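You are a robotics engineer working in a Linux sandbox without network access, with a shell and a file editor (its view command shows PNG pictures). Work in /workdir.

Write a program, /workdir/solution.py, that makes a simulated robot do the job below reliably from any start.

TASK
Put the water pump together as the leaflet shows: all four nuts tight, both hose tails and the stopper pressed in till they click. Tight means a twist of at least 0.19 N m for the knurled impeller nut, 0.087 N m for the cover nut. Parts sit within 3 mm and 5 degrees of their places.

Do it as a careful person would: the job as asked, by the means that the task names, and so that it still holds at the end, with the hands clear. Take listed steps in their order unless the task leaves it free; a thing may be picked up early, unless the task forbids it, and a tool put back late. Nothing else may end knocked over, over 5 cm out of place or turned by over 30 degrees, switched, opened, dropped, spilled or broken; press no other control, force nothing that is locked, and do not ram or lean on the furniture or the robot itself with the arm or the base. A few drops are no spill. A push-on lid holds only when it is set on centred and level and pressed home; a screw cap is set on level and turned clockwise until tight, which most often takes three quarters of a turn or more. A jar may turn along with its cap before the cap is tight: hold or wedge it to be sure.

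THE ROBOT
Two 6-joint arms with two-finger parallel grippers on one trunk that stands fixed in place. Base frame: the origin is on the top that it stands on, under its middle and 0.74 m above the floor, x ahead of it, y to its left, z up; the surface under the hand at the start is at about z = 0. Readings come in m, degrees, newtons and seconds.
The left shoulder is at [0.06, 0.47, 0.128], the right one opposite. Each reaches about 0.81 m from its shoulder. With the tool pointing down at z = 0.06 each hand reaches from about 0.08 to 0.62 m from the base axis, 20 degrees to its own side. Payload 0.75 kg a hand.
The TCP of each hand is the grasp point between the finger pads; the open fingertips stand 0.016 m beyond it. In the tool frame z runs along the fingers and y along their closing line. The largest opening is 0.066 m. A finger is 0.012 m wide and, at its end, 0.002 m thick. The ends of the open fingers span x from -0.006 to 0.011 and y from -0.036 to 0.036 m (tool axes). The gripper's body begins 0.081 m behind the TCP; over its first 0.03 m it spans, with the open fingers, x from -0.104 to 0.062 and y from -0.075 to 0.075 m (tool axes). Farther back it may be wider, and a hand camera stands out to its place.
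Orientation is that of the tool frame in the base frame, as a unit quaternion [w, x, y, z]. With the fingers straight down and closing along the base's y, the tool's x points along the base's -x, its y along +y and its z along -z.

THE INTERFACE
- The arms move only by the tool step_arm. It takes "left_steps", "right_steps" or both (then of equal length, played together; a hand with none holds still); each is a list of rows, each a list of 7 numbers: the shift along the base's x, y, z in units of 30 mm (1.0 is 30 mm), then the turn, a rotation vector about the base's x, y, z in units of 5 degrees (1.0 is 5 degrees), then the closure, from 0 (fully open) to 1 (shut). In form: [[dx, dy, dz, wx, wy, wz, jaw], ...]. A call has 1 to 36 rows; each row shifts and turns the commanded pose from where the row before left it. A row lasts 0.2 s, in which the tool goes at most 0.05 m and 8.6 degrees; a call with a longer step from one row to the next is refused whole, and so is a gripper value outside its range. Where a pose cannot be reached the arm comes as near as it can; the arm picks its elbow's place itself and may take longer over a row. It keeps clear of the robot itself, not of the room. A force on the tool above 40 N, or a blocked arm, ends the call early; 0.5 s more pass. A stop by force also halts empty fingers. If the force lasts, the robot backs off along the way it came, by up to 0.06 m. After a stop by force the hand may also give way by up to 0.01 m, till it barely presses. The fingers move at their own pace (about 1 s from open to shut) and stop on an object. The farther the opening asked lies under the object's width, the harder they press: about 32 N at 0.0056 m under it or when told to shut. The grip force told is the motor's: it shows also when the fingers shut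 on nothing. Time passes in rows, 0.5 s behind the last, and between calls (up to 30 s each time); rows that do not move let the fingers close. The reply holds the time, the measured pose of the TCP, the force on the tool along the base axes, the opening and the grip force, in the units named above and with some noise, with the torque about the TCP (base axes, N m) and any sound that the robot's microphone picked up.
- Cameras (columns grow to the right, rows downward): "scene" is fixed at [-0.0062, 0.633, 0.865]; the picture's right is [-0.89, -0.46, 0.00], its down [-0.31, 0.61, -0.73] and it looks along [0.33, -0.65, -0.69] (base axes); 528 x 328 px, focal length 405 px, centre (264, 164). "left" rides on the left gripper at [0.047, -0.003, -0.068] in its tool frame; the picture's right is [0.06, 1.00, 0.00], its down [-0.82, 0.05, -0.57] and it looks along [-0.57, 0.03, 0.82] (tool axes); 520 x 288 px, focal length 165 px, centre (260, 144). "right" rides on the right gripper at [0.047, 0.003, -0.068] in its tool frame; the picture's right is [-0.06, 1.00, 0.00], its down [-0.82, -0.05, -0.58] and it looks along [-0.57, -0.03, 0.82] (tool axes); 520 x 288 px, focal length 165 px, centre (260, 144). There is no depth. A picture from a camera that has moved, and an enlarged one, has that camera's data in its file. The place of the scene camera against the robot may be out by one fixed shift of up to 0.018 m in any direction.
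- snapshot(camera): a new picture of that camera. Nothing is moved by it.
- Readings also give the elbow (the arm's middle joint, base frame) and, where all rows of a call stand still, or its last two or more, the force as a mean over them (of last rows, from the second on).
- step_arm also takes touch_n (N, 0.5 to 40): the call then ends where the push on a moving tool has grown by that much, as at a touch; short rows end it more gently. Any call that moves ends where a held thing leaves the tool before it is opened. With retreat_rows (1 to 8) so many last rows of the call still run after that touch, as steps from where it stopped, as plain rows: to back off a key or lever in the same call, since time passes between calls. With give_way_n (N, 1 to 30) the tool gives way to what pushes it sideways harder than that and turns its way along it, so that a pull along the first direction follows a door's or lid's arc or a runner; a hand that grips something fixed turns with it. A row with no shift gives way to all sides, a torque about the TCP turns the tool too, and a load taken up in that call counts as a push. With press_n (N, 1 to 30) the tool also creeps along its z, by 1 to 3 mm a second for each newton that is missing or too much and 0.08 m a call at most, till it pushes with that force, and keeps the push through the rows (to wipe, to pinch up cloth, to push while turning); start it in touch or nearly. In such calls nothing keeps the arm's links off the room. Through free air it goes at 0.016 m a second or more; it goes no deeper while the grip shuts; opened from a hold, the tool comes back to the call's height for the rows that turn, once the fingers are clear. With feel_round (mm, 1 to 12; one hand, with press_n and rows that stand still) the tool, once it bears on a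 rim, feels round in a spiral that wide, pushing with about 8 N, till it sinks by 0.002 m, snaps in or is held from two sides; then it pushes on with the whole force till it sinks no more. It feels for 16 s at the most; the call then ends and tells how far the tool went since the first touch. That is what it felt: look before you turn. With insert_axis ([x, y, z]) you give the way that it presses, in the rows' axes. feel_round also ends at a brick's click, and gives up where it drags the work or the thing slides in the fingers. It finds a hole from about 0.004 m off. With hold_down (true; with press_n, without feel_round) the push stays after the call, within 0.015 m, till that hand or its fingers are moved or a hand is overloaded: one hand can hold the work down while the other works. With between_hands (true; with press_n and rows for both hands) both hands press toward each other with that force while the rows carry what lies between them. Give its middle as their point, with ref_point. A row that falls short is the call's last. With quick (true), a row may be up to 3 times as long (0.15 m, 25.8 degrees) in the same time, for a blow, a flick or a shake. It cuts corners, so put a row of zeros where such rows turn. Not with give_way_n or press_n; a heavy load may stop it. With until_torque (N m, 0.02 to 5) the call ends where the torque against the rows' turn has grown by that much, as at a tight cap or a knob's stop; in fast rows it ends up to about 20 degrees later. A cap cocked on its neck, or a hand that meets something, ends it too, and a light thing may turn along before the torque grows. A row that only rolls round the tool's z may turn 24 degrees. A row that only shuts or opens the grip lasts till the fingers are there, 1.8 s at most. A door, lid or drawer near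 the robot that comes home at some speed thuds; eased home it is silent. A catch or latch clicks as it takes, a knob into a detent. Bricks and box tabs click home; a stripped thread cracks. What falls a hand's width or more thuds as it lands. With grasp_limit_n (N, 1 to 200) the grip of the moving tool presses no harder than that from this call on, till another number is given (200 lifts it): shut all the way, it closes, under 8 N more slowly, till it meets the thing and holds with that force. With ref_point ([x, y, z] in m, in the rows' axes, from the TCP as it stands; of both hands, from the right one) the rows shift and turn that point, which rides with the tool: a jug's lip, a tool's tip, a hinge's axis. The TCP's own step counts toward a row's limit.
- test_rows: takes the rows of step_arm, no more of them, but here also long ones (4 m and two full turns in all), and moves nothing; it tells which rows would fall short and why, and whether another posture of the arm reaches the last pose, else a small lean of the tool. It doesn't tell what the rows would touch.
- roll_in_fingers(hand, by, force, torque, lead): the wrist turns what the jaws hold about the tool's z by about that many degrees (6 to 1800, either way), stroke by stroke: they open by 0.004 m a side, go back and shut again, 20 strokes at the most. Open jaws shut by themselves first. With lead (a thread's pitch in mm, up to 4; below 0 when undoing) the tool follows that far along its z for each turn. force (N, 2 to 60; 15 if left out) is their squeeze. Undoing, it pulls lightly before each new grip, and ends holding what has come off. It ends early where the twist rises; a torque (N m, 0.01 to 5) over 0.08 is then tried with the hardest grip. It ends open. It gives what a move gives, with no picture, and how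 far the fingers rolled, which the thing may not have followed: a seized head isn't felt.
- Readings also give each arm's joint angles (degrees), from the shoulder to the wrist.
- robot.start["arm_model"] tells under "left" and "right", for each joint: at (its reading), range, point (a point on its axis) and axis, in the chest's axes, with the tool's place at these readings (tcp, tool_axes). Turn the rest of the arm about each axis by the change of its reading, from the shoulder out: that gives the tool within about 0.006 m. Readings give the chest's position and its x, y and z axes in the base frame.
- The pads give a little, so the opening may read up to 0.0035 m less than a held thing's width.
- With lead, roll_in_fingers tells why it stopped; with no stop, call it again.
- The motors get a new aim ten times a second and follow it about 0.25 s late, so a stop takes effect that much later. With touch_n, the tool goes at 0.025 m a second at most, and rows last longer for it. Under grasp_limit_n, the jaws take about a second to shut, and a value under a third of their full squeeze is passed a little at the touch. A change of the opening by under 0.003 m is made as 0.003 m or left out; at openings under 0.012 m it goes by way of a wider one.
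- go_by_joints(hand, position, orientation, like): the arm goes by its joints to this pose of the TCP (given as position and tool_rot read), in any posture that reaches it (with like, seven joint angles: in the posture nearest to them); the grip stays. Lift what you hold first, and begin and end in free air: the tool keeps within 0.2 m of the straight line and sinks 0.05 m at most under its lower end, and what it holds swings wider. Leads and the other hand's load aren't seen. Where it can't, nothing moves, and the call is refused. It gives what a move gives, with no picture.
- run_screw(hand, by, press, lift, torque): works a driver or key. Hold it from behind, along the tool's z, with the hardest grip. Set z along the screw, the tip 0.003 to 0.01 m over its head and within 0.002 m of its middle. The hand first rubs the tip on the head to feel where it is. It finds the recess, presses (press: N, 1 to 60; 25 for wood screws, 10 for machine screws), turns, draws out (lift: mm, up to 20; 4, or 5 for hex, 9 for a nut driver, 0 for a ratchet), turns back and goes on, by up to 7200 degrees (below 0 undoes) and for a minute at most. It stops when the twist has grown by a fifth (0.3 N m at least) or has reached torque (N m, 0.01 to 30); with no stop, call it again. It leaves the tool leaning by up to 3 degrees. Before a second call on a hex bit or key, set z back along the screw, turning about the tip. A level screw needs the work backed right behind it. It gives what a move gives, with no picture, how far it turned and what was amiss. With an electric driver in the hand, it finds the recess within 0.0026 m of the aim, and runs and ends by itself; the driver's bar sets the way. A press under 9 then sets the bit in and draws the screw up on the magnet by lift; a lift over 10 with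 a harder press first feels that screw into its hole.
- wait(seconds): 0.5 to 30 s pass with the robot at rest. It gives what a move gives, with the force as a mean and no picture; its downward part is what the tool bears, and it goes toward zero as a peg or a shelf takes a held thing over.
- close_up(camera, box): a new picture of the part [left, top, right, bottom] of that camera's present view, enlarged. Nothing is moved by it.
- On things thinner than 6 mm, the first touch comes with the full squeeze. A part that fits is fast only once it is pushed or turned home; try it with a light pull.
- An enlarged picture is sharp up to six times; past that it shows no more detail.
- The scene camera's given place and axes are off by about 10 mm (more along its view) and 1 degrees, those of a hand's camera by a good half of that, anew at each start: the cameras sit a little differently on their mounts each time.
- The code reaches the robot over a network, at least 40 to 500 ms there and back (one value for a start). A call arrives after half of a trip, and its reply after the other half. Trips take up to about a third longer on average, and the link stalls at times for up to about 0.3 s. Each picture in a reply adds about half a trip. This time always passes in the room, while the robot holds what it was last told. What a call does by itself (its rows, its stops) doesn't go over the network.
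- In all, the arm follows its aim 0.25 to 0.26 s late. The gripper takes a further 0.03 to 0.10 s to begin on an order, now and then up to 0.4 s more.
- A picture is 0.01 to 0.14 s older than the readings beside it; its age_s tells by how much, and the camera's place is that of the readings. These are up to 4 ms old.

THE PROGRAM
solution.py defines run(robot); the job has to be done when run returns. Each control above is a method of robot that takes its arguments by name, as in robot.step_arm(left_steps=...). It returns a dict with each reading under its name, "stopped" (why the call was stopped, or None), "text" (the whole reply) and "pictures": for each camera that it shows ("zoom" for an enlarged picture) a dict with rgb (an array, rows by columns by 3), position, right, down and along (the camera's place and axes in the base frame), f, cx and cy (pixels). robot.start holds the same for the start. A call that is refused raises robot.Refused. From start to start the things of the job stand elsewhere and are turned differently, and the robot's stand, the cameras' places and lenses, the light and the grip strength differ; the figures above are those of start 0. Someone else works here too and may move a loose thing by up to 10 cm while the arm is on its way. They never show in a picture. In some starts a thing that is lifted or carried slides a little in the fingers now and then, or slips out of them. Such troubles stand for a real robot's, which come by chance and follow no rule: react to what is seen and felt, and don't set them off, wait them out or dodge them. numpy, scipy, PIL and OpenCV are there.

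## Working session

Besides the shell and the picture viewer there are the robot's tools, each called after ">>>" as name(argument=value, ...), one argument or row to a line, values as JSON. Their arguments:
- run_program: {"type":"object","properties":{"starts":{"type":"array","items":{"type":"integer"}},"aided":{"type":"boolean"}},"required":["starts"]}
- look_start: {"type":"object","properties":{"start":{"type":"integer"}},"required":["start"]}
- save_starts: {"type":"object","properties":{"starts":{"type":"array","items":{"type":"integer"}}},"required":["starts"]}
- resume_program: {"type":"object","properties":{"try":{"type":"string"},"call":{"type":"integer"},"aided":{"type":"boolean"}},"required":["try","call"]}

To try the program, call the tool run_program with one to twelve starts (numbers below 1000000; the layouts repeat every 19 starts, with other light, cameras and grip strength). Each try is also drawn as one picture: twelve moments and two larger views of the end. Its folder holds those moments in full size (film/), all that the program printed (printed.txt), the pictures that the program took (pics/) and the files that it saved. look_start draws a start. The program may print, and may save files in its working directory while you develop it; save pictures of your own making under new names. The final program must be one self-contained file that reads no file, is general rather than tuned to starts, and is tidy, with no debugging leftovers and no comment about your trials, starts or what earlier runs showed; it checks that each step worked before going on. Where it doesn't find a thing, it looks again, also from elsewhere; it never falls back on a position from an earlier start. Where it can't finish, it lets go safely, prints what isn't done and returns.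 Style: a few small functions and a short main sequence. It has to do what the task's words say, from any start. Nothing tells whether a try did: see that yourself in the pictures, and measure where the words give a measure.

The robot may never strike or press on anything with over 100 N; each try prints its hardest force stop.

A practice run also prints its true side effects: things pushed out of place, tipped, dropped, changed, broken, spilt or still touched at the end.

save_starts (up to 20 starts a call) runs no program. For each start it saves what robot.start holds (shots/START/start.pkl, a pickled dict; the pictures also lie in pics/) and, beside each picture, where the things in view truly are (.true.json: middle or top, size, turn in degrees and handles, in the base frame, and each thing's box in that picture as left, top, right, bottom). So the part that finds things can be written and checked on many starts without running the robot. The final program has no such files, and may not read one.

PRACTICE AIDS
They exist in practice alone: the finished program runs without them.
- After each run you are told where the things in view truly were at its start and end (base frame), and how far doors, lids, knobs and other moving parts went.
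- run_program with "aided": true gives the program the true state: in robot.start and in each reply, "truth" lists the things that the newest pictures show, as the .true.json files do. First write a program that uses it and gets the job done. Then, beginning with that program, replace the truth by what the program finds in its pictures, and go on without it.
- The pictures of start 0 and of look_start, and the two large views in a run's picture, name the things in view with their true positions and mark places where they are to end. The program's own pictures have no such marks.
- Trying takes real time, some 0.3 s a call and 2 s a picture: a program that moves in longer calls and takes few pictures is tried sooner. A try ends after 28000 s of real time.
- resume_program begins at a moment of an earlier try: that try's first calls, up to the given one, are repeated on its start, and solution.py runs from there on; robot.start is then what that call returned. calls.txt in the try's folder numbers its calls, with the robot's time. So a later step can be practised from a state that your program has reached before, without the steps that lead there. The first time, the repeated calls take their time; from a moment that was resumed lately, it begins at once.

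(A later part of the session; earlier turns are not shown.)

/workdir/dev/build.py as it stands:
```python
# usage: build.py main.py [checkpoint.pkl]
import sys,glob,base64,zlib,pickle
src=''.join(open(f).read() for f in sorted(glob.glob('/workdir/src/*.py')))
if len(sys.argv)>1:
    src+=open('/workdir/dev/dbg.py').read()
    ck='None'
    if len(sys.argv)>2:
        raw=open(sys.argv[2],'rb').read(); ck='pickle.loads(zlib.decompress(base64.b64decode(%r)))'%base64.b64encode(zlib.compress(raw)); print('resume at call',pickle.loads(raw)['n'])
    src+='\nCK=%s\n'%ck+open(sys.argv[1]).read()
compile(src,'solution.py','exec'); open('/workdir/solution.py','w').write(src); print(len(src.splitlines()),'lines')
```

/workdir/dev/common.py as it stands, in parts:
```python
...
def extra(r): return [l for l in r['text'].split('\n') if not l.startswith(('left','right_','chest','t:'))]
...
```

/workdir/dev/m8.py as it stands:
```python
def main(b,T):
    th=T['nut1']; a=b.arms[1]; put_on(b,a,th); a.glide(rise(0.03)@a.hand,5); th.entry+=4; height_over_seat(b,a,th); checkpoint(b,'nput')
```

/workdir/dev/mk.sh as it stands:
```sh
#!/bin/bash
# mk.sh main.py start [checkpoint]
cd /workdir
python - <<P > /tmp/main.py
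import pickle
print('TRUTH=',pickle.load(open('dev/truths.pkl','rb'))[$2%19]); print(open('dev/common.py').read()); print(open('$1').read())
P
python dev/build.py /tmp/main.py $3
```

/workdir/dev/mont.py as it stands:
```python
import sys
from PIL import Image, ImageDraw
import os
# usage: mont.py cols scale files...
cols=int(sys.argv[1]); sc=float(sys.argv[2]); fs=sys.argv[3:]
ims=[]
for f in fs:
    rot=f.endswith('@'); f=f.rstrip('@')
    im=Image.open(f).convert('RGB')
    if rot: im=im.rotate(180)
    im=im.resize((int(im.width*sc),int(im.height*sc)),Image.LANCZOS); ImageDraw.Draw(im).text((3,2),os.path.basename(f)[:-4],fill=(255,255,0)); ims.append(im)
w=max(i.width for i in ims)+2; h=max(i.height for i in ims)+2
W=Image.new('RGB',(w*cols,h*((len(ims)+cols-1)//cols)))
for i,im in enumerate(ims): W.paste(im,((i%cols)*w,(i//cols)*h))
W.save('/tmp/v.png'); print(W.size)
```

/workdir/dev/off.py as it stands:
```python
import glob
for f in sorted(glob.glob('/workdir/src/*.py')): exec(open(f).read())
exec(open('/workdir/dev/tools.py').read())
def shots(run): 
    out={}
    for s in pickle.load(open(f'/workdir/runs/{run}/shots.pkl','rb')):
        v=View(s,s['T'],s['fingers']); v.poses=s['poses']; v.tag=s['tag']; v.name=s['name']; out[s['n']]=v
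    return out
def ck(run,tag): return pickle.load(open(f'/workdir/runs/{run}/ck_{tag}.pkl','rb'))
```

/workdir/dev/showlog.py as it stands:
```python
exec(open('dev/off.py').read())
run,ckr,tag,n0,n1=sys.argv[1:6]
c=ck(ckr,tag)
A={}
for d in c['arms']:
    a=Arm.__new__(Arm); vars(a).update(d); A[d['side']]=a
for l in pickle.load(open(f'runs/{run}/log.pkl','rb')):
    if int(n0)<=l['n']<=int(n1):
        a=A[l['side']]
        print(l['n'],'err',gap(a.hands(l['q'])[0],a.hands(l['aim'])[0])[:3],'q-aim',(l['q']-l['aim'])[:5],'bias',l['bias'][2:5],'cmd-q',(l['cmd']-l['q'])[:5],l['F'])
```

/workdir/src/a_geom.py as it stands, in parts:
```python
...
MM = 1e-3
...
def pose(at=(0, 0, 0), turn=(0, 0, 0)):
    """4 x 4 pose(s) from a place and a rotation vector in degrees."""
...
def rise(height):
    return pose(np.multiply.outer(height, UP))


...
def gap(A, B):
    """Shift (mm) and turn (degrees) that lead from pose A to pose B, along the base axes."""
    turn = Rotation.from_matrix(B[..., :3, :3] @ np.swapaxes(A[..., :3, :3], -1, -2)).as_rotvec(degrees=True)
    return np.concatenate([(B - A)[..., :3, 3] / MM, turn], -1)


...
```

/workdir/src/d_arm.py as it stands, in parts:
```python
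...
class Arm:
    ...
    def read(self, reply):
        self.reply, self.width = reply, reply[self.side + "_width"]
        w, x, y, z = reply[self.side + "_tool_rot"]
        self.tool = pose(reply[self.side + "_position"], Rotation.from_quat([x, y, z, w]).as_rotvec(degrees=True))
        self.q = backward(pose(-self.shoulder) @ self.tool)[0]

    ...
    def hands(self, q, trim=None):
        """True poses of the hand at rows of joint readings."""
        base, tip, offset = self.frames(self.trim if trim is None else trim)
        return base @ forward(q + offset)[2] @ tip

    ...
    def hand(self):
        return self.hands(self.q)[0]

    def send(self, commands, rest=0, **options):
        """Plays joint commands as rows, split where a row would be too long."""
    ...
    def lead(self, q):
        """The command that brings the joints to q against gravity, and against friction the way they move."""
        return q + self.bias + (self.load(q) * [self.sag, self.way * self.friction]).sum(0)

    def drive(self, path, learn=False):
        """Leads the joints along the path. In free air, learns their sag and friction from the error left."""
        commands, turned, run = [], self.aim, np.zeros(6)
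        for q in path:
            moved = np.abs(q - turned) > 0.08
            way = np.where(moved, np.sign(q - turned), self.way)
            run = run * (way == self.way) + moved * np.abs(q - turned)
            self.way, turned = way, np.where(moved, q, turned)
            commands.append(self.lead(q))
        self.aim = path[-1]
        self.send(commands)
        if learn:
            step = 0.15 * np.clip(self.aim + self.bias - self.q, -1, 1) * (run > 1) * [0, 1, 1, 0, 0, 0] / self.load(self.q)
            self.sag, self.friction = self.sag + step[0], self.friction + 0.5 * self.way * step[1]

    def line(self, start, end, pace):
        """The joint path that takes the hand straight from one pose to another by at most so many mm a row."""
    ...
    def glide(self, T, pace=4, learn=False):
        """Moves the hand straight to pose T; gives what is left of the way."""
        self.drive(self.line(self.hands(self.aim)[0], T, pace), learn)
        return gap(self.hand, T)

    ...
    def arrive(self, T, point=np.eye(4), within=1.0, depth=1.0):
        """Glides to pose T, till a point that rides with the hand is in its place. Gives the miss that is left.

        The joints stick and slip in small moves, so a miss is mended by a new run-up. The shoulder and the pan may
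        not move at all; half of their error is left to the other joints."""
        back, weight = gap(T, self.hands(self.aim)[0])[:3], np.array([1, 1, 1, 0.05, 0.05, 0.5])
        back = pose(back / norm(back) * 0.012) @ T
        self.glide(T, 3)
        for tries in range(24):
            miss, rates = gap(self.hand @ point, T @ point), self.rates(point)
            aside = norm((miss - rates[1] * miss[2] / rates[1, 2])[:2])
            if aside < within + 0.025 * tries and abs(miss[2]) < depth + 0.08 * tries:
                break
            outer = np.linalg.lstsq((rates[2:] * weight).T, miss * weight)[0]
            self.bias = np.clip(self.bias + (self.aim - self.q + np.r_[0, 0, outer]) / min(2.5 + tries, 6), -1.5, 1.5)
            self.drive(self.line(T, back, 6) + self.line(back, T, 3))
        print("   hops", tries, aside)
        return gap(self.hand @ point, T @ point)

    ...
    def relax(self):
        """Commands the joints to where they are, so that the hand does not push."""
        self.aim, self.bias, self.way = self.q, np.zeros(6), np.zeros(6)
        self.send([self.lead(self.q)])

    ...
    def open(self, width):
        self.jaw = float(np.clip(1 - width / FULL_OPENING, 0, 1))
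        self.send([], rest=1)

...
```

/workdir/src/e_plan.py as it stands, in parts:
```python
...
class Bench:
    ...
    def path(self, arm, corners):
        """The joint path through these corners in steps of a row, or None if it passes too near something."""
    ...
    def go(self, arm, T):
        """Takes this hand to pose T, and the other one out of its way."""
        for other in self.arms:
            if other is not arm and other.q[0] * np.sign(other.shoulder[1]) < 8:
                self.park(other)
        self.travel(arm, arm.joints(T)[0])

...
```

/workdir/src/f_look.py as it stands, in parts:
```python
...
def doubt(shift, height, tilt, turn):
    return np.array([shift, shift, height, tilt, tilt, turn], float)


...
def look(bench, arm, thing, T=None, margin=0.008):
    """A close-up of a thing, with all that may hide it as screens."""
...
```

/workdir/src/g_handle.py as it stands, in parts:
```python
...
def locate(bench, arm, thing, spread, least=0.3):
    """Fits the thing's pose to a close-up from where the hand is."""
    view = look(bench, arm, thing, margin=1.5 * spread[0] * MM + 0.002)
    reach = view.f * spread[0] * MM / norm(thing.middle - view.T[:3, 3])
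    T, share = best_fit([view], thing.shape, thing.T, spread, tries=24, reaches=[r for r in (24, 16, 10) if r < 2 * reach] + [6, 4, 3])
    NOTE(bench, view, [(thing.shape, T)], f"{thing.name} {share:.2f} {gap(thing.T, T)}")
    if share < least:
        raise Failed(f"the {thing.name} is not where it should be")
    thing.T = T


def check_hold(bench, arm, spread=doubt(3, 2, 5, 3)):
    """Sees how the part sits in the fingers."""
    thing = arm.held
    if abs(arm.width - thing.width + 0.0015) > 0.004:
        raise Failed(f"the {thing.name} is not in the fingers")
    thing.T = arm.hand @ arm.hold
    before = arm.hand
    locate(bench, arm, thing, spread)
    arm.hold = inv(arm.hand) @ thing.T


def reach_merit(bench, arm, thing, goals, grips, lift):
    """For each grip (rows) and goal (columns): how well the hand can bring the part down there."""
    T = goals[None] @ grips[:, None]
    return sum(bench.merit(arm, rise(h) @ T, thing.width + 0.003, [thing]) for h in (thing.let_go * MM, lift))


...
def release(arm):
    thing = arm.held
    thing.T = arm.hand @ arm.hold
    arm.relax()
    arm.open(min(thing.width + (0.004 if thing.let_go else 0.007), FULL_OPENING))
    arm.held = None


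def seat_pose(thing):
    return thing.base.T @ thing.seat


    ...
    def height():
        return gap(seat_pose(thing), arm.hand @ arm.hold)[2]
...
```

>>> resume_program(
  try="034_start0",
  call=408,
)

```text
start 0: the program ran to its end; ended at 717 s after 59 calls; force stops 0; side effects: wet end nut1 is still touched; picture: runs/036_start0/film.png
truly, at the start (base frame, m): ceramic seal ring middle [0.312, 0.094, 0.016], turned -84.0 degrees; sprung shaft seal middle [0.438, 0.002, 0.019], turned -85.0 degrees; brass impeller middle [0.202, 0.141, 0.019], turned 12.0 degrees; pump gasket middle [0.4, 0.095, 0.026], turned -90.0 degrees; pump cover middle [0.364, -0.424, 0.046], turned -46.0 degrees; inlet strainer middle [0.369, -0.277, 0.028], turned 25.0 degrees; knurled impeller nut middle [0.48, -0.179, 0.018], turned 180.0 degrees; cover nut middle [0.282, 0.016, 0.017], turned -177.0 degrees; cover nut middle [0.422, -0.238, 0.017], turned -177.0 degrees; cover nut middle [0.495, -0.133, 0.017], turned -176.0 degrees; black hose tail middle [0.17, -0.347, 0.014], turned 62.0 degrees; orange hose tail middle [0.491, -0.069, 0.026], turned 33.0 degrees; priming stopper middle [0.203, -0.145, 0.019], turned 133.0 degrees; pump motor middle [0.33, -0.15, 0.098], turned -90.0 degrees; pump work board middle [0.475, -0.15, 0.006], turned -90.0 degrees; nut driver middle [0.5, -0.35, 0.027], turned -90.0 degrees
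truly, at the end (base frame, m): pump gasket middle [0.33, -0.151, 0.139], turned -90.0 degrees; pump cover middle [0.331, -0.149, 0.174], turned -90.0 degrees; cover nut middle [0.282, 0.016, 0.017], turned -174.0 degrees; cover nut middle [0.309, -0.192, 0.206], turned -90.0 degrees; black hose tail middle [0.17, -0.347, 0.014], turned 62.0 degrees; orange hose tail middle [0.491, -0.069, 0.026], turned 34.0 degrees; priming stopper middle [0.203, -0.145, 0.019], turned 133.0 degrees; pump motor middle [0.33, -0.15, 0.098], turned -90.0 degrees; pump work board middle [0.475, -0.15, 0.006], turned -90.0 degrees; nut driver middle [0.5, -0.35, 0.027], turned -90.0 degrees; gasket rest middle [0.4, 0.095, 0.018], turned -90.0 degrees; pump leaflet middle [0.644, -0.02, 0.145], turned -90.0 degrees
  411 nut1 0.81 [-0.3 -0.9  0.8  0.9  0.4  0.3]
  412 cover 0.81 [ 0.1  0.3 -0.2  0.1  0.2  0.2]
   hops 7 0.3715756787402922
  hover [-0.3  0.  -0.6 -0.2  0.1 -0.2]
  sink [ 1.1 -0.8 19.5 -0.   0.7 -0. ] [-6.0, -2.0, 4.2]
  sink [ 1.5 -0.3 19.4  0.1  0.8 -0.1] [-3.5, -3.6, 7.9]
  424 nut1 0.79 [ 0.   0.3  0.6 -0.1  0.1 -0. ]
  in [ 1.5 -0.  20.   0.   0.9 -0.1]
  428 nut1 0.82 [ 0.2  0.   0.6  0.4  0.2 -0.3]
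  429 cover 0.79 [ 0.3 -0.1  0.2 -0.   0.   0.1]
   hops 5 0.3204063794226611
  hover [ 0.2  0.2  0.6 -0.  -0.  -0.1]
  sink [ 0.4 -2.1 19.3 -0.4  0.4  0.1] [-2.9, -2.6, 5.7]
  sink [ 1.  -1.3 19.2 -0.1  0.9 -0.3] [-5.1, -4.2, 7.1]
  439 nut1 0.80 [ 0.3  0.6  0.5 -0.  -0.2  0.1]
  in [ 1.3 -0.7 19.7 -0.1  0.8 -0.2]
  443 nut1 0.77 [ 0.2  1.1 -0.  -0.  -0.  -0.4]
  444 cover 0.80 [-0.2 -0.2  0.  -0.  -0.  -0. ]
   hops 1 0.20000454280785776
  hover [-0.3  0.   0.9 -0.3  0.2 -0.1]
  sink [ 0.1 -2.2 18.5 -0.3  0.2  0.1] [-2.4, -2.6, 2.6]
  sink [-0.  -2.  18.3 -0.1  0.8 -0. ] [-9.0, -5.8, 4.8]
  450 nut1 0.83 [ 0.  -0.2  1.   2.4  0.4 -0.1]
  in [-0.  -2.2 19.4  2.3  1.2 -0.1]
  454 nut1 0.81 [ 0.1  1.6 -0.1  1.1  0.1 -0.3]
  455 cover 0.73 [ 0.3  0.1  0.1 -0.1  0.  -0.2]
   hops 6 0.42441602430279457
  hover [ 0.4  0.2  0.  -0.1 -0.1 -0. ]
  sink [ 0.1 -0.9 18.8 -0.3  1.  -0.1] [-6.2, -3.3, 3.3]
  sink [ 0.3 -0.3 18.6 -0.2  1.3 -0.2] [-5.9, -4.8, 7.4]
  466 nut1 0.79 [-0.  -0.5  0.7 -0.2  0.1  0. ]
  in [ 0.3 -0.8 19.3 -0.4  1.4 -0.2]
Traceback (most recent call last):
  File "solution.py", line 1006, in run
    try: main(*begin(robot))
         ~~~~^^^^^^^^^^^^^^^
  File "solution.py", line 1033, in main
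    th=T['nut1']; a=b.arms[1]; put_on(b,a,th); a.glide(rise(0.03)@a.hand,5); th.entry+=4; height_over_seat(b,a,th); checkpoint(b,'nput')
                               ~~~~~~^^^^^^^^
  File "solution.py", line 873, in put_on
    raise Failed(f"the {thing.name} does not go on")
<run_path>.Failed: the nut1 does not go on
```

```bash
cd /workdir && python dev/showlog.py 036_start0 034_start0 npick 419 423 | cut -c1-150;  python dev/showlog.py 036_start0 034_start0 npick 434 438| cut -c1-150; python dev/showlog.py 036_start0 034_start0 npick 446 449| cut -c1-150; cd runs/036_start0; python ../../dev/mont.py 3 0.9 s0411* s0424* s0439* s0450* s0454* s0466*
```

```text
419 err [-0.78 -0.41  0.76] q-aim [ 0.07  0.07  0.14  0.32 -0.37] bias [ 0.15  0.75 -0.25] cmd-q [ 0.24  0.08 -0.15  0.53  0.03] [2.0, -0.9, 3.5]
420 err [-0.28  0.07 -0.56] q-aim [-0.15  0.08 -0.05  0.19  0.26] bias [ 0.06  0.56 -0.11] cmd-q [ 0.46  0.06 -0.05  0.47 -0.47] [1.4, -0.9, 4.3]
421 err [0.24 0.57 1.37] q-aim [-0.02  0.12 -0.04 -0.38  0.08] bias [0. 0. 0.] cmd-q [ 0.02 -0.79 -0.56  0.38 -0.08] [-2.6, -0.2, -3.9]
422 err [-0.57  0.85 -2.54] q-aim [-0.19 -0.42  0.02  0.07  0.  ] bias [0. 0. 0.] cmd-q [ 0.19  0.47 -0.62 -0.07 -0.  ] [-6.0, -2.0, 4.2]
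423 err [-0.56  0.58 -5.46] q-aim [-0.18 -0.79 -0.03  0.24  0.03] bias [0. 0. 0.] cmd-q [ 0.18  0.84 -0.57 -0.24 -0.03] [-3.5, -3.6, 7.9]
434 err [0.72 0.26 0.59] q-aim [-0.07 -0.05  0.3   0.33  0.03] bias [ 0.2   0.78 -0.1 ] cmd-q [ 0.21  0.18 -0.21  0.55 -0.23] [1.6, 0.2, 3.8]
435 err [0.16 0.19 0.63] q-aim [-0.06  0.09  0.04  0.03  0.11] bias [ 0.14  0.74 -0.12] cmd-q [ 0.21  0.04 -0.02  0.8  -0.32] [0.8, 0.3, 4.0]
436 err [0.11 1.43 2.24] q-aim [-0.07  0.09 -0.06 -0.79  0.02] bias [0. 0. 0.] cmd-q [ 0.07 -0.78 -0.51  0.79 -0.02] [-2.5, 0.2, -2.7]
437 err [-0.51  1.87 -1.48] q-aim [-0.34 -0.34 -0.   -0.26  0.19] bias [0. 0. 0.] cmd-q [ 0.34  0.36 -0.56  0.26 -0.19] [-2.9, -2.6, 5.7]
438 err [-0.79  1.26 -4.45] q-aim [-0.32 -0.69  0.04  0.23  0.07] bias [0. 0. 0.] cmd-q [ 0.32  0.72 -0.61 -0.23 -0.07] [-5.1, -4.2, 7.1]
446 err [-0.25  0.08  0.85] q-aim [-0.14  0.15  0.25  0.55  0.04] bias [ 0.4   1.27 -0.07] cmd-q [ 0.05  0.1   0.08  0.82 -0.21] [0.9, -0.6, 4.4]
447 err [0.21 1.33 3.15] q-aim [-0.02  0.13  0.07 -0.69 -0.15] bias [0. 0. 0.] cmd-q [ 0.02 -0.82 -0.61  0.69  0.15] [-1.0, 0.1, -4.2]
448 err [0.16 2.04 0.21] q-aim [-0.26 -0.24  0.06 -0.52  0.14] bias [0. 0. 0.] cmd-q [ 0.26  0.27 -0.6   0.52 -0.14] [-2.4, -2.6, 2.6]
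449 err [ 0.55  1.98 -2.62] q-aim [-0.31 -0.59  0.02 -0.39  0.31] bias [0. 0. 0.] cmd-q [ 0.31  0.63 -0.55  0.39 -0.31] [-9.0, -5.8, 4.8]
(1410, 522)
```

View /tmp/v.png

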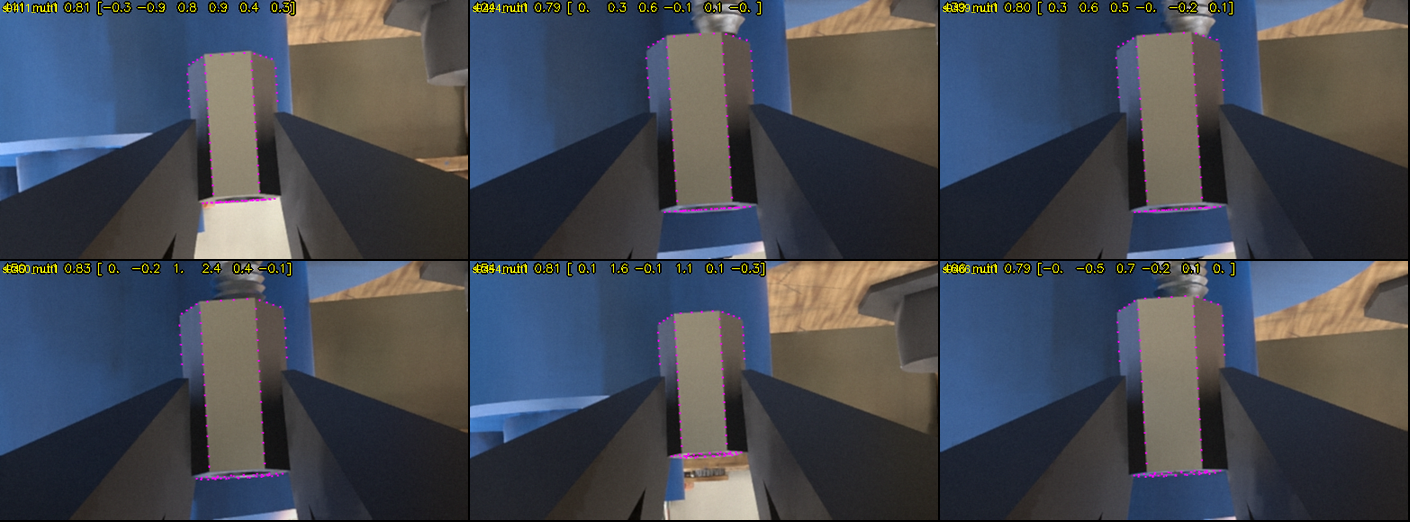

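```bash
cd /workdir && python - <<'E'
s=open('src/d_arm.py').read()
s=s.replace('''    def drive(self, path, learn=False):
        """Leads the joints along the path. In free air, learns their sag and friction from the error left."""''','''    def drive(self, path, learn=False, settle=False):
        """Leads the joints along the path. In free air, learns their sag and friction from the error left.

        Settling takes the push against friction off again, so that the joints then hold still."""''')
s=s.replace('''        self.aim = path[-1]
        self.send(commands)
''','''        self.aim = path[-1]
        if settle:
            self.way = np.zeros(6)
            commands += [commands[-1]] * 2 + [self.lead(self.aim)] * 2
        self.send(commands)
''')
s=s.replace('''        self.glide(T, 3)
        for tries in range(24):''','''        self.drive(self.line(self.hands(self.aim)[0], T, 3), settle=True)
        for tries in range(24):''')
s=s.replace("self.drive(self.line(T, back, 6) + self.line(back, T, 3))","self.drive(self.line(T, back, 6) + self.line(back, T, 3), settle=True)")
open('src/d_arm.py','w').write(s)
s=open('src/g_handle.py').read()
s=s.replace('''        arm.relax()
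        for push in (height() - thing.entry + 4, 3):''','''        for push in (height() - thing.entry - 1, 3, 2, 2):''')
s=s.replace('''    thing.T = arm.hand @ arm.hold
    before = arm.hand
    locate(bench, arm, thing, spread)
''','''    thing.T = arm.hand @ arm.hold
    locate(bench, arm, thing, spread)
''')
s=s.replace('''    view = look(bench, arm, thing, margin=1.5 * spread[0] * MM + 0.002)
''','''    view = look(bench, arm, thing, margin=1.5 * spread[0] * MM + 0.002)
    if thing is arm.held:
        thing.T = arm.hand @ arm.hold
''')
open('src/g_handle.py','w').write(s)
E
dev/mk.sh dev/m8.py 0 runs/034_start0/ck_npick.pkl
```

```text
resume at call 408
1039 lines
```

>>> resume_program(
  try="034_start0",
  call=408,
)

```text
start 0: the program ran to its end; ended at 729 s after 59 calls; force stops 0; side effects: wet end nut1 is still touched; picture: runs/037_start0/film.png
truly, at the start (base frame, m): ceramic seal ring middle [0.312, 0.094, 0.016], turned -84.0 degrees; sprung shaft seal middle [0.438, 0.002, 0.019], turned -85.0 degrees; brass impeller middle [0.202, 0.141, 0.019], turned 12.0 degrees; pump gasket middle [0.4, 0.095, 0.026], turned -90.0 degrees; pump cover middle [0.364, -0.424, 0.046], turned -46.0 degrees; inlet strainer middle [0.369, -0.277, 0.028], turned 25.0 degrees; knurled impeller nut middle [0.48, -0.179, 0.018], turned 180.0 degrees; cover nut middle [0.282, 0.016, 0.017], turned -177.0 degrees; cover nut middle [0.422, -0.238, 0.017], turned -177.0 degrees; cover nut middle [0.495, -0.133, 0.017], turned -176.0 degrees; black hose tail middle [0.17, -0.347, 0.014], turned 62.0 degrees; orange hose tail middle [0.491, -0.069, 0.026], turned 33.0 degrees; priming stopper middle [0.203, -0.145, 0.019], turned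 133.0 degrees; pump motor middle [0.33, -0.15, 0.098], turned -90.0 degrees; pump work board middle [0.475, -0.15, 0.006], turned -90.0 degrees; nut driver middle [0.5, -0.35, 0.027], turned -90.0 degrees
truly, at the end (base frame, m): pump gasket middle [0.33, -0.151, 0.139], turned -90.0 degrees; pump cover middle [0.331, -0.149, 0.174], turned -90.0 degrees; cover nut middle [0.282, 0.016, 0.017], turned -174.0 degrees; cover nut middle [0.306, -0.19, 0.207], turned -89.0 degrees; black hose tail middle [0.17, -0.347, 0.014], turned 62.0 degrees; orange hose tail middle [0.491, -0.069, 0.026], turned 34.0 degrees; priming stopper middle [0.203, -0.145, 0.019], turned 133.0 degrees; pump motor middle [0.33, -0.15, 0.098], turned -90.0 degrees; pump work board middle [0.475, -0.15, 0.006], turned -90.0 degrees; nut driver middle [0.5, -0.35, 0.027], turned -90.0 degrees; gasket rest middle [0.4, 0.095, 0.018], turned -90.0 degrees; pump leaflet middle [0.644, -0.02, 0.145], turned -90.0 degrees
  411 nut1 0.81 [-0.1 -1.5  0.6  0.7  0.4  0.4]
  412 cover 0.78 [ 0.5 -0.1 -0.   0.1  0.2  0.1]
   hops 4 0.3517705920266549
  hover [-0.1 -0.2 -1.4 -0.5  0.4 -0.2]
  sink [ 0.3  0.9 21.2  0.3  0.2  0.1] [0.9, -0.4, 3.8]
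  sink [ 0.8  0.9 19.3  0.2  0.5  0.2] [-0.9, -2.6, 4.4]
  sink [ 1.1  1.5 19.1  0.4  1.1 -0.2] [-5.6, -3.9, 7.6]
  sink [ 1.2  1.9 19.1  0.5  1.2 -0.3] [-4.3, -3.9, 8.3]
  422 nut1 0.83 [-0.1 -0.5  0.2  0.1  0.2  0.1]
  in [ 1.1  1.8 19.9  0.8  1.4 -0.4]
  426 nut1 0.85 [ 0.   0.3 -0.1 -0.2 -0.  -0.3]
  427 cover 0.81 [-0.2 -0.1 -0.2  0.   0.   0.1]
   hops 1 0.18729987221874198
  hover [-0.2  0.1  0.7 -0.   0.2 -0.1]
  sink [ 0.9 -0.9 20.8 -0.   0.1 -0.1] [-2.6, -1.7, 0.7]
  sink [ 1.5 -0.4 19.2  0.   0.6 -0.3] [-5.0, -1.2, 2.9]
  sink [ 1.5 -0.3 19.1  0.   0.6 -0.3] [-3.4, -0.9, 4.9]
  sink [ 1.5 -0.1 19.1  0.1  0.9 -0.3] [-5.2, -2.5, 6.4]
  434 nut1 0.84 [-0.  -0.2  0.1  0.1  0.1  0.2]
  in [ 1.6 -0.  20.   0.5  1.  -0.3]
  438 nut1 0.81 [ 0.   0.1 -0.1 -0.  -0.  -0. ]
  439 cover 0.79 [ 0.2  0.3  0.2 -0.   0.   0. ]
   hops 5 0.30426487974359057
  hover [ 0.4  0.1 -0.7  0.  -0.2  0.1]
  sink [ 0.4  0.9 20.2 -0.   0.5  0.1] [-0.9, 0.1, 2.7]
  sink [ 0.7  0.9 19.2  0.   0.7 -0. ] [-5.3, -2.7, 2.0]
  sink [ 0.8  1.1 19.2  0.1  1.4 -0.4] [-6.8, -3.1, 3.5]
  sink [ 0.9  1.6 19.   0.1  1.4 -0.4] [-6.9, -5.1, 7.7]
  450 nut1 0.87 [-0.  -0.1  0.1  0.   0.1  0.1]
  in [ 1.   2.  19.6  0.3  1.6 -0.4]
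  454 nut1 0.78 [ 0.   0.3 -0.1  0.2 -0.1 -0.1]
  455 cover 0.81 [ 0.  -0.2 -0.1  0.  -0.   0. ]
   hops 5 0.13300089076665372
  hover [-0.2 -0.1  0.8 -0.1 -0.1 -0. ]
  sink [-1.   0.1 20.6  0.1  0.3  0.2] [-5.2, -0.1, 0.6]
  sink [-0.7  0.4 19.2 -0.   0.7  0.2] [-4.9, -2.4, 1.3]
  sink [-0.8  0.4 19.2  0.   0.9  0.1] [-5.0, -2.0, 3.5]
  sink [-0.2  1.  19.3  0.2  0.9  0.1] [-5.0, -1.2, 6.8]
  466 nut1 0.87 [-0.  -0.3  0.1 -0.1 -0.   0.1]
  in [-0.2  0.8 19.9  0.4  1.1 -0.1]
Traceback (most recent call last):
  File "solution.py", line 1011, in run
    try: main(*begin(robot))
         ~~~~^^^^^^^^^^^^^^^
  File "solution.py", line 1038, in main
    th=T['nut1']; a=b.arms[1]; put_on(b,a,th); a.glide(rise(0.03)@a.hand,5); th.entry+=4; height_over_seat(b,a,th); checkpoint(b,'nput')
                               ~~~~~~^^^^^^^^
  File "solution.py", line 878, in put_on
    raise Failed(f"the {thing.name} does not go on")
<run_path>.Failed: the nut1 does not go on
```

```bash
cd /workdir && for r in "416 421" "428 433" "444 449" "460 465"; do python dev/showlog.py 037_start0 034_start0 npick $r | sed 's/bias[^]]*]//' ; done
```

```text
416 err [-0.45  0.68 -1.13] q-aim [-0.15 -0.19  0.01  0.02  0.03]  cmd-q [ 0.26 -0.41 -0.7   0.47  0.06] [0.0, 1.8, -0.1]
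417 err [ 0.01 -0.09 -1.39] q-aim [-0.14 -0.09  0.1   0.49  0.19]  cmd-q [ 0.28 -0.48 -0.68  0.18 -0.16] [-3.3, -1.1, -0.4]
418 err [-0.34 -0.83 -2.02] q-aim [-0.05 -0.07  0.05  0.68  0.09]  cmd-q [ 0.19  0.24 -0.63 -0.01 -0.05] [0.9, -0.4, 3.8]
419 err [-0.48 -0.65 -3.09] q-aim [-0.1  -0.2   0.    0.68  0.15]  cmd-q [ 0.25  0.37 -0.58 -0.   -0.12] [-0.9, -2.6, 4.4]
420 err [-0.58 -1.19 -4.93] q-aim [-0.08 -0.4   0.05  1.06  0.09]  cmd-q [ 0.22  0.57 -0.63 -0.38 -0.05] [-5.6, -3.9, 7.6]
421 err [-0.52 -1.41 -6.94] q-aim [-0.05 -0.68  0.03  1.17  0.06]  cmd-q [ 0.2   0.85 -0.61 -0.5  -0.03] [-4.3, -3.9, 8.3]
428 err [0.72 0.89 1.28] q-aim [-0.02 -0.17  0.35 -0.02 -0.2 ]  cmd-q [ 0.02 -0.49 -0.97  0.02  0.2 ] [-2.7, -0.7, -1.4]
429 err [-0.13  0.14  0.75] q-aim [-0.05  0.07  0.12  0.15 -0.04]  cmd-q [ 0.06 -0.66 -0.87  0.08  0.11] [-1.6, 0.7, -3.3]
430 err [-1.19  0.77  0.52] q-aim [-0.25  0.1   0.1   0.27 -0.01]  cmd-q [ 0.26  0.04 -0.86 -0.04  0.07] [-2.6, -1.7, 0.7]
431 err [-1.4   0.43 -0.88] q-aim [-0.24 -0.04  0.1   0.5  -0.06]  cmd-q [ 0.25  0.18 -0.86 -0.27  0.12] [-5.0, -1.2, 2.9]
432 err [-1.13  0.43 -2.78] q-aim [-0.22 -0.36  0.11  0.52 -0.08]  cmd-q [ 0.23  0.51 -0.86 -0.29  0.14] [-3.4, -0.9, 4.9]
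433 err [-0.92  0.42 -4.8 ] q-aim [-0.27 -0.61  0.08  0.64  0.05]  cmd-q [ 0.28  0.75 -0.83 -0.41  0.01] [-5.2, -2.5, 6.4]
444 err [-0.94 -0.05  0.14] q-aim [-0.07  0.12 -0.02  0.19 -0.05]  cmd-q [ 0.31 -0.78 -0.77  0.05 -0.01] [1.9, 0.7, -0.7]
445 err [ 0.34  0.09 -0.74] q-aim [ 0.03 -0.14 -0.05 -0.16  0.04]  cmd-q [ 0.22 -0.54 -0.75  0.33 -0.05] [-1.8, 0.1, -2.3]
446 err [-0.52 -0.92 -0.36] q-aim [ 0.04  0.17 -0.09  0.32  0.02]  cmd-q [ 0.2  -0.09 -0.71 -0.14 -0.04] [-0.9, 0.1, 2.7]
447 err [-0.48 -0.77 -2.36] q-aim [-0.01 -0.15 -0.04  0.48  0.01]  cmd-q [ 0.26  0.23 -0.76 -0.3  -0.03] [-5.3, -2.7, 2.0]
448 err [-0.45 -0.88 -4.37] q-aim [-0.02 -0.4  -0.09  0.57  0.06]  cmd-q [ 0.27  0.47 -0.71 -0.39 -0.07] [-6.8, -3.1, 3.5]
449 err [-0.3  -1.28 -6.17] q-aim [ 0.07 -0.67 -0.12  0.62 -0.03]  cmd-q [ 0.18  0.74 -0.68 -0.45  0.02] [-6.9, -5.1, 7.7]
460 err [-0.46  1.1   0.39] q-aim [-0.21 -0.    0.03 -0.12  0.09]  cmd-q [ 0.28 -0.74 -0.85  0.03  0.1 ] [3.6, 0.4, -0.2]
461 err [-0.23 -0.04  0.76] q-aim [-0.07  0.18  0.06  0.21  0.07]  cmd-q [ 0.18 -0.92 -0.82 -0.11  0.11] [1.4, -0.2, -1.8]
462 err [ 0.68 -0.2   0.73] q-aim [-0.05  0.12  0.21  0.4   0.16]  cmd-q [ 0.16 -0.1  -0.97 -0.3   0.02] [-5.2, -0.1, 0.6]
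463 err [ 0.79 -0.31 -0.84] q-aim [-0.03 -0.06  0.09  0.3   0.22]  cmd-q [ 0.14  0.08 -0.86 -0.21 -0.05] [-4.9, -2.4, 1.3]
464 err [ 1.07 -0.21 -2.86] q-aim [-0.05 -0.4   0.13  0.41  0.23]  cmd-q [ 0.16  0.42 -0.9  -0.31 -0.06] [-5.0, -2.0, 3.5]
465 err [ 0.73 -0.65 -5.  ] q-aim [-0.05 -0.61  0.09  0.68  0.21]  cmd-q [ 0.16  0.63 -0.86 -0.58 -0.03] [-5.0, -1.2, 6.8]
```

```bash
cd /workdir && cat > dev/m8.py <<'E'
def main(b,T):
    th=T['nut1']; a=b.arms[1]
    seats=th.seat@th.spins
    th.seat=seats[reach_merit(b,a,th,th.base.T@seats,inv(a.hold)[None],(th.entry+25)*MM)[0].argmax()]
    over=lambda h: seat_pose(th)@rise(h*MM)@inv(a.hold)
    where=lambda: gap(seat_pose(th),a.hand@a.hold)
    for i,(dx,dy) in enumerate([(0,0),(1.2,0),(0,-1.2),(-1,1)]):
        b.go(a,over(50)); a.glide(over(36),learn=True); check_hold(b,a); locate(b,a,th.base,doubt(2,.7,.3,1))
        a.arrive(pose([dx*MM,dy*MM,0])@over(22.5),a.hold,0.6,1.5); print('hover',where()); t=b.robot.t
        r=b.robot.step_arm(right_steps=[[0]*6+[1.]]*3,press_n=5,feel_round=3,insert_axis=[0,0,-1]); a.read(r)
        print(extra(r),where(),r['right_force'],b.robot.t-t); check_hold(b,a,doubt(1,1,3,2)); print('in',where())
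        a.aim=a.q; a.bias=a.way=np.zeros(6); a.command=a.lead(a.q); a.adrift=True
        a.glide(rise(0.03)@a.hand)
E
dev/mk.sh dev/m8.py 0 runs/034_start0/ck_npick.pkl
```

```text
resume at call 408
1050 lines
```

>>> resume_program(
  try="034_start0",
  call=408,
)

```text
start 0: the program ran to its end; ended at 725 s after 43 calls; force stops 0; side effects: wet end nut1 is still touched; picture: runs/038_start0/film.png
truly, at the start (base frame, m): ceramic seal ring middle [0.312, 0.094, 0.016], turned -84.0 degrees; sprung shaft seal middle [0.438, 0.002, 0.019], turned -85.0 degrees; brass impeller middle [0.202, 0.141, 0.019], turned 12.0 degrees; pump gasket middle [0.4, 0.095, 0.026], turned -90.0 degrees; pump cover middle [0.364, -0.424, 0.046], turned -46.0 degrees; inlet strainer middle [0.369, -0.277, 0.028], turned 25.0 degrees; knurled impeller nut middle [0.48, -0.179, 0.018], turned 180.0 degrees; cover nut middle [0.282, 0.016, 0.017], turned -177.0 degrees; cover nut middle [0.422, -0.238, 0.017], turned -177.0 degrees; cover nut middle [0.495, -0.133, 0.017], turned -176.0 degrees; black hose tail middle [0.17, -0.347, 0.014], turned 62.0 degrees; orange hose tail middle [0.491, -0.069, 0.026], turned 33.0 degrees; priming stopper middle [0.203, -0.145, 0.019], turned 133.0 degrees; pump motor middle [0.33, -0.15, 0.098], turned -90.0 degrees; pump work board middle [0.475, -0.15, 0.006], turned -90.0 degrees; nut driver middle [0.5, -0.35, 0.027], turned -90.0 degrees
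truly, at the end (base frame, m): pump gasket middle [0.33, -0.151, 0.139], turned -90.0 degrees; pump cover middle [0.331, -0.149, 0.174], turned -90.0 degrees; cover nut middle [0.282, 0.016, 0.017], turned -174.0 degrees; cover nut middle [0.298, -0.183, 0.195], turned -64.0 degrees; black hose tail middle [0.17, -0.347, 0.014], turned 62.0 degrees; orange hose tail middle [0.491, -0.069, 0.026], turned 34.0 degrees; priming stopper middle [0.203, -0.145, 0.019], turned 133.0 degrees; pump motor middle [0.33, -0.15, 0.098], turned -90.0 degrees; pump work board middle [0.475, -0.15, 0.006], turned -90.0 degrees; nut driver middle [0.5, -0.35, 0.027], turned -90.0 degrees; gasket rest middle [0.4, 0.095, 0.018], turned -90.0 degrees; pump leaflet middle [0.644, -0.02, 0.145], turned -90.0 degrees
 touch: [-0.003, -0.0026, -0.0139]', 'stopped in row 3 (right hand): it sank and bears again, or is held from two sides; the commanded pose is now the measured one'] [-1.6 -1.5  5.6  1.4 -0.9 -1.5] [-1.4, 0.7, 1.4] 10.200000000000045
  417 nut1 0.74 [ 0.5  0.1  0.2 -0.1  0.8  1.3]
in [-0.8 -1.1  6.2  1.4 -0.1 -0.3]
  422 nut1 0.71 [ 0.2 -0.1 -0.1 -0.1 -1.1  1.5]
  423 cover 0.72 [-0.5  0.3  0.2  0.   0.   0. ]
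   hops 3 0.488345098817433
hover [ 1.4 -0.4 21.4  0.   0.1 -0.3]
  STOP 428 step_arm stopped in row 3 (right hand): it sank and bears again, or is held from two sides; the commanded pose is now the measured one
["right joints allow a turn about the tool's z of: [280.0, -60.0]", 'the right tool went since the first touch: [0.0093, -0.0043, -0.0198]', 'stopped in row 3 (right hand): it sank and bears again, or is held from two sides; the commanded pose is now the measured one'] [12.8 -2.5 -1.   1.4 -1.4 -0.2] [0.4, 0.2, 0.7] 11.599999999999909
  429 nut1 0.48 [ 1.  -0.7  0.9  0.5  0.5  0.4]
in [13.6 -2.9  0.4  2.  -0.8  0. ]
  434 nut1 0.54 [-0.1 -0.8 -0.  -0.1 -0.4  0.3]
  435 cover 0.80 [-0.  -0.3 -0.3 -0.  -0.  -0.1]
   hops 0 0.4872994117301549
hover [ 0.5 -1.3 22.2 -0.2 -0.1  0.3]
  STOP 437 step_arm stopped in row 3 (right hand): it sank and bears again, or is held from two sides; the commanded pose is now the measured one
["right joints allow a turn about the tool's z of: [280.0, -60.0]", 'the right tool went since the first touch: [-0.0005, -0.0012, -0.0127]', 'stopped in row 3 (right hand): it sank and bears again, or is held from two sides; the commanded pose is now the measured one'] [ 0.8 -1.7  5.7  1.  -0.7  0.4] [0.7, -2.1, 3.2] 5.099999999999909
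  438 nut1 0.51 [-0.1 -0.1  0.   0.1  0.2  0.1]
in [ 0.6 -1.5  6.3  1.3 -0.5  0.4]
  443 nut1 0.54 [ 0.1  0.2 -0.1 -0.2 -0.2  0.1]
  444 cover 0.78 [0.1 0.3 0.1 0.  0.  0. ]
   hops 3 0.4102634337107343
hover [-1.3  1.2 22.1  0.2  0.  -0. ]
  STOP 449 step_arm stopped in row 3 (right hand): it sank and bears again, or is held from two sides; the commanded pose is now the measured one
["right joints allow a turn about the tool's z of: [280.0, -60.0]", 'the right tool went since the first touch: [-0.0076, 0.0047, -0.0088]', 'stopped in row 3 (right hand): it sank and bears again, or is held from two sides; the commanded pose is now the measured one'] [-7.   7.3 10.   1.3 -1.8  0.2] [1.0, 1.1, 0.9] 8.600000000000023
  450 nut1 0.59 [ 1.   0.1  0.1  0.2 -0.2  0.5]
in [-6.   7.8 10.7  1.7 -2.   0.5]
```

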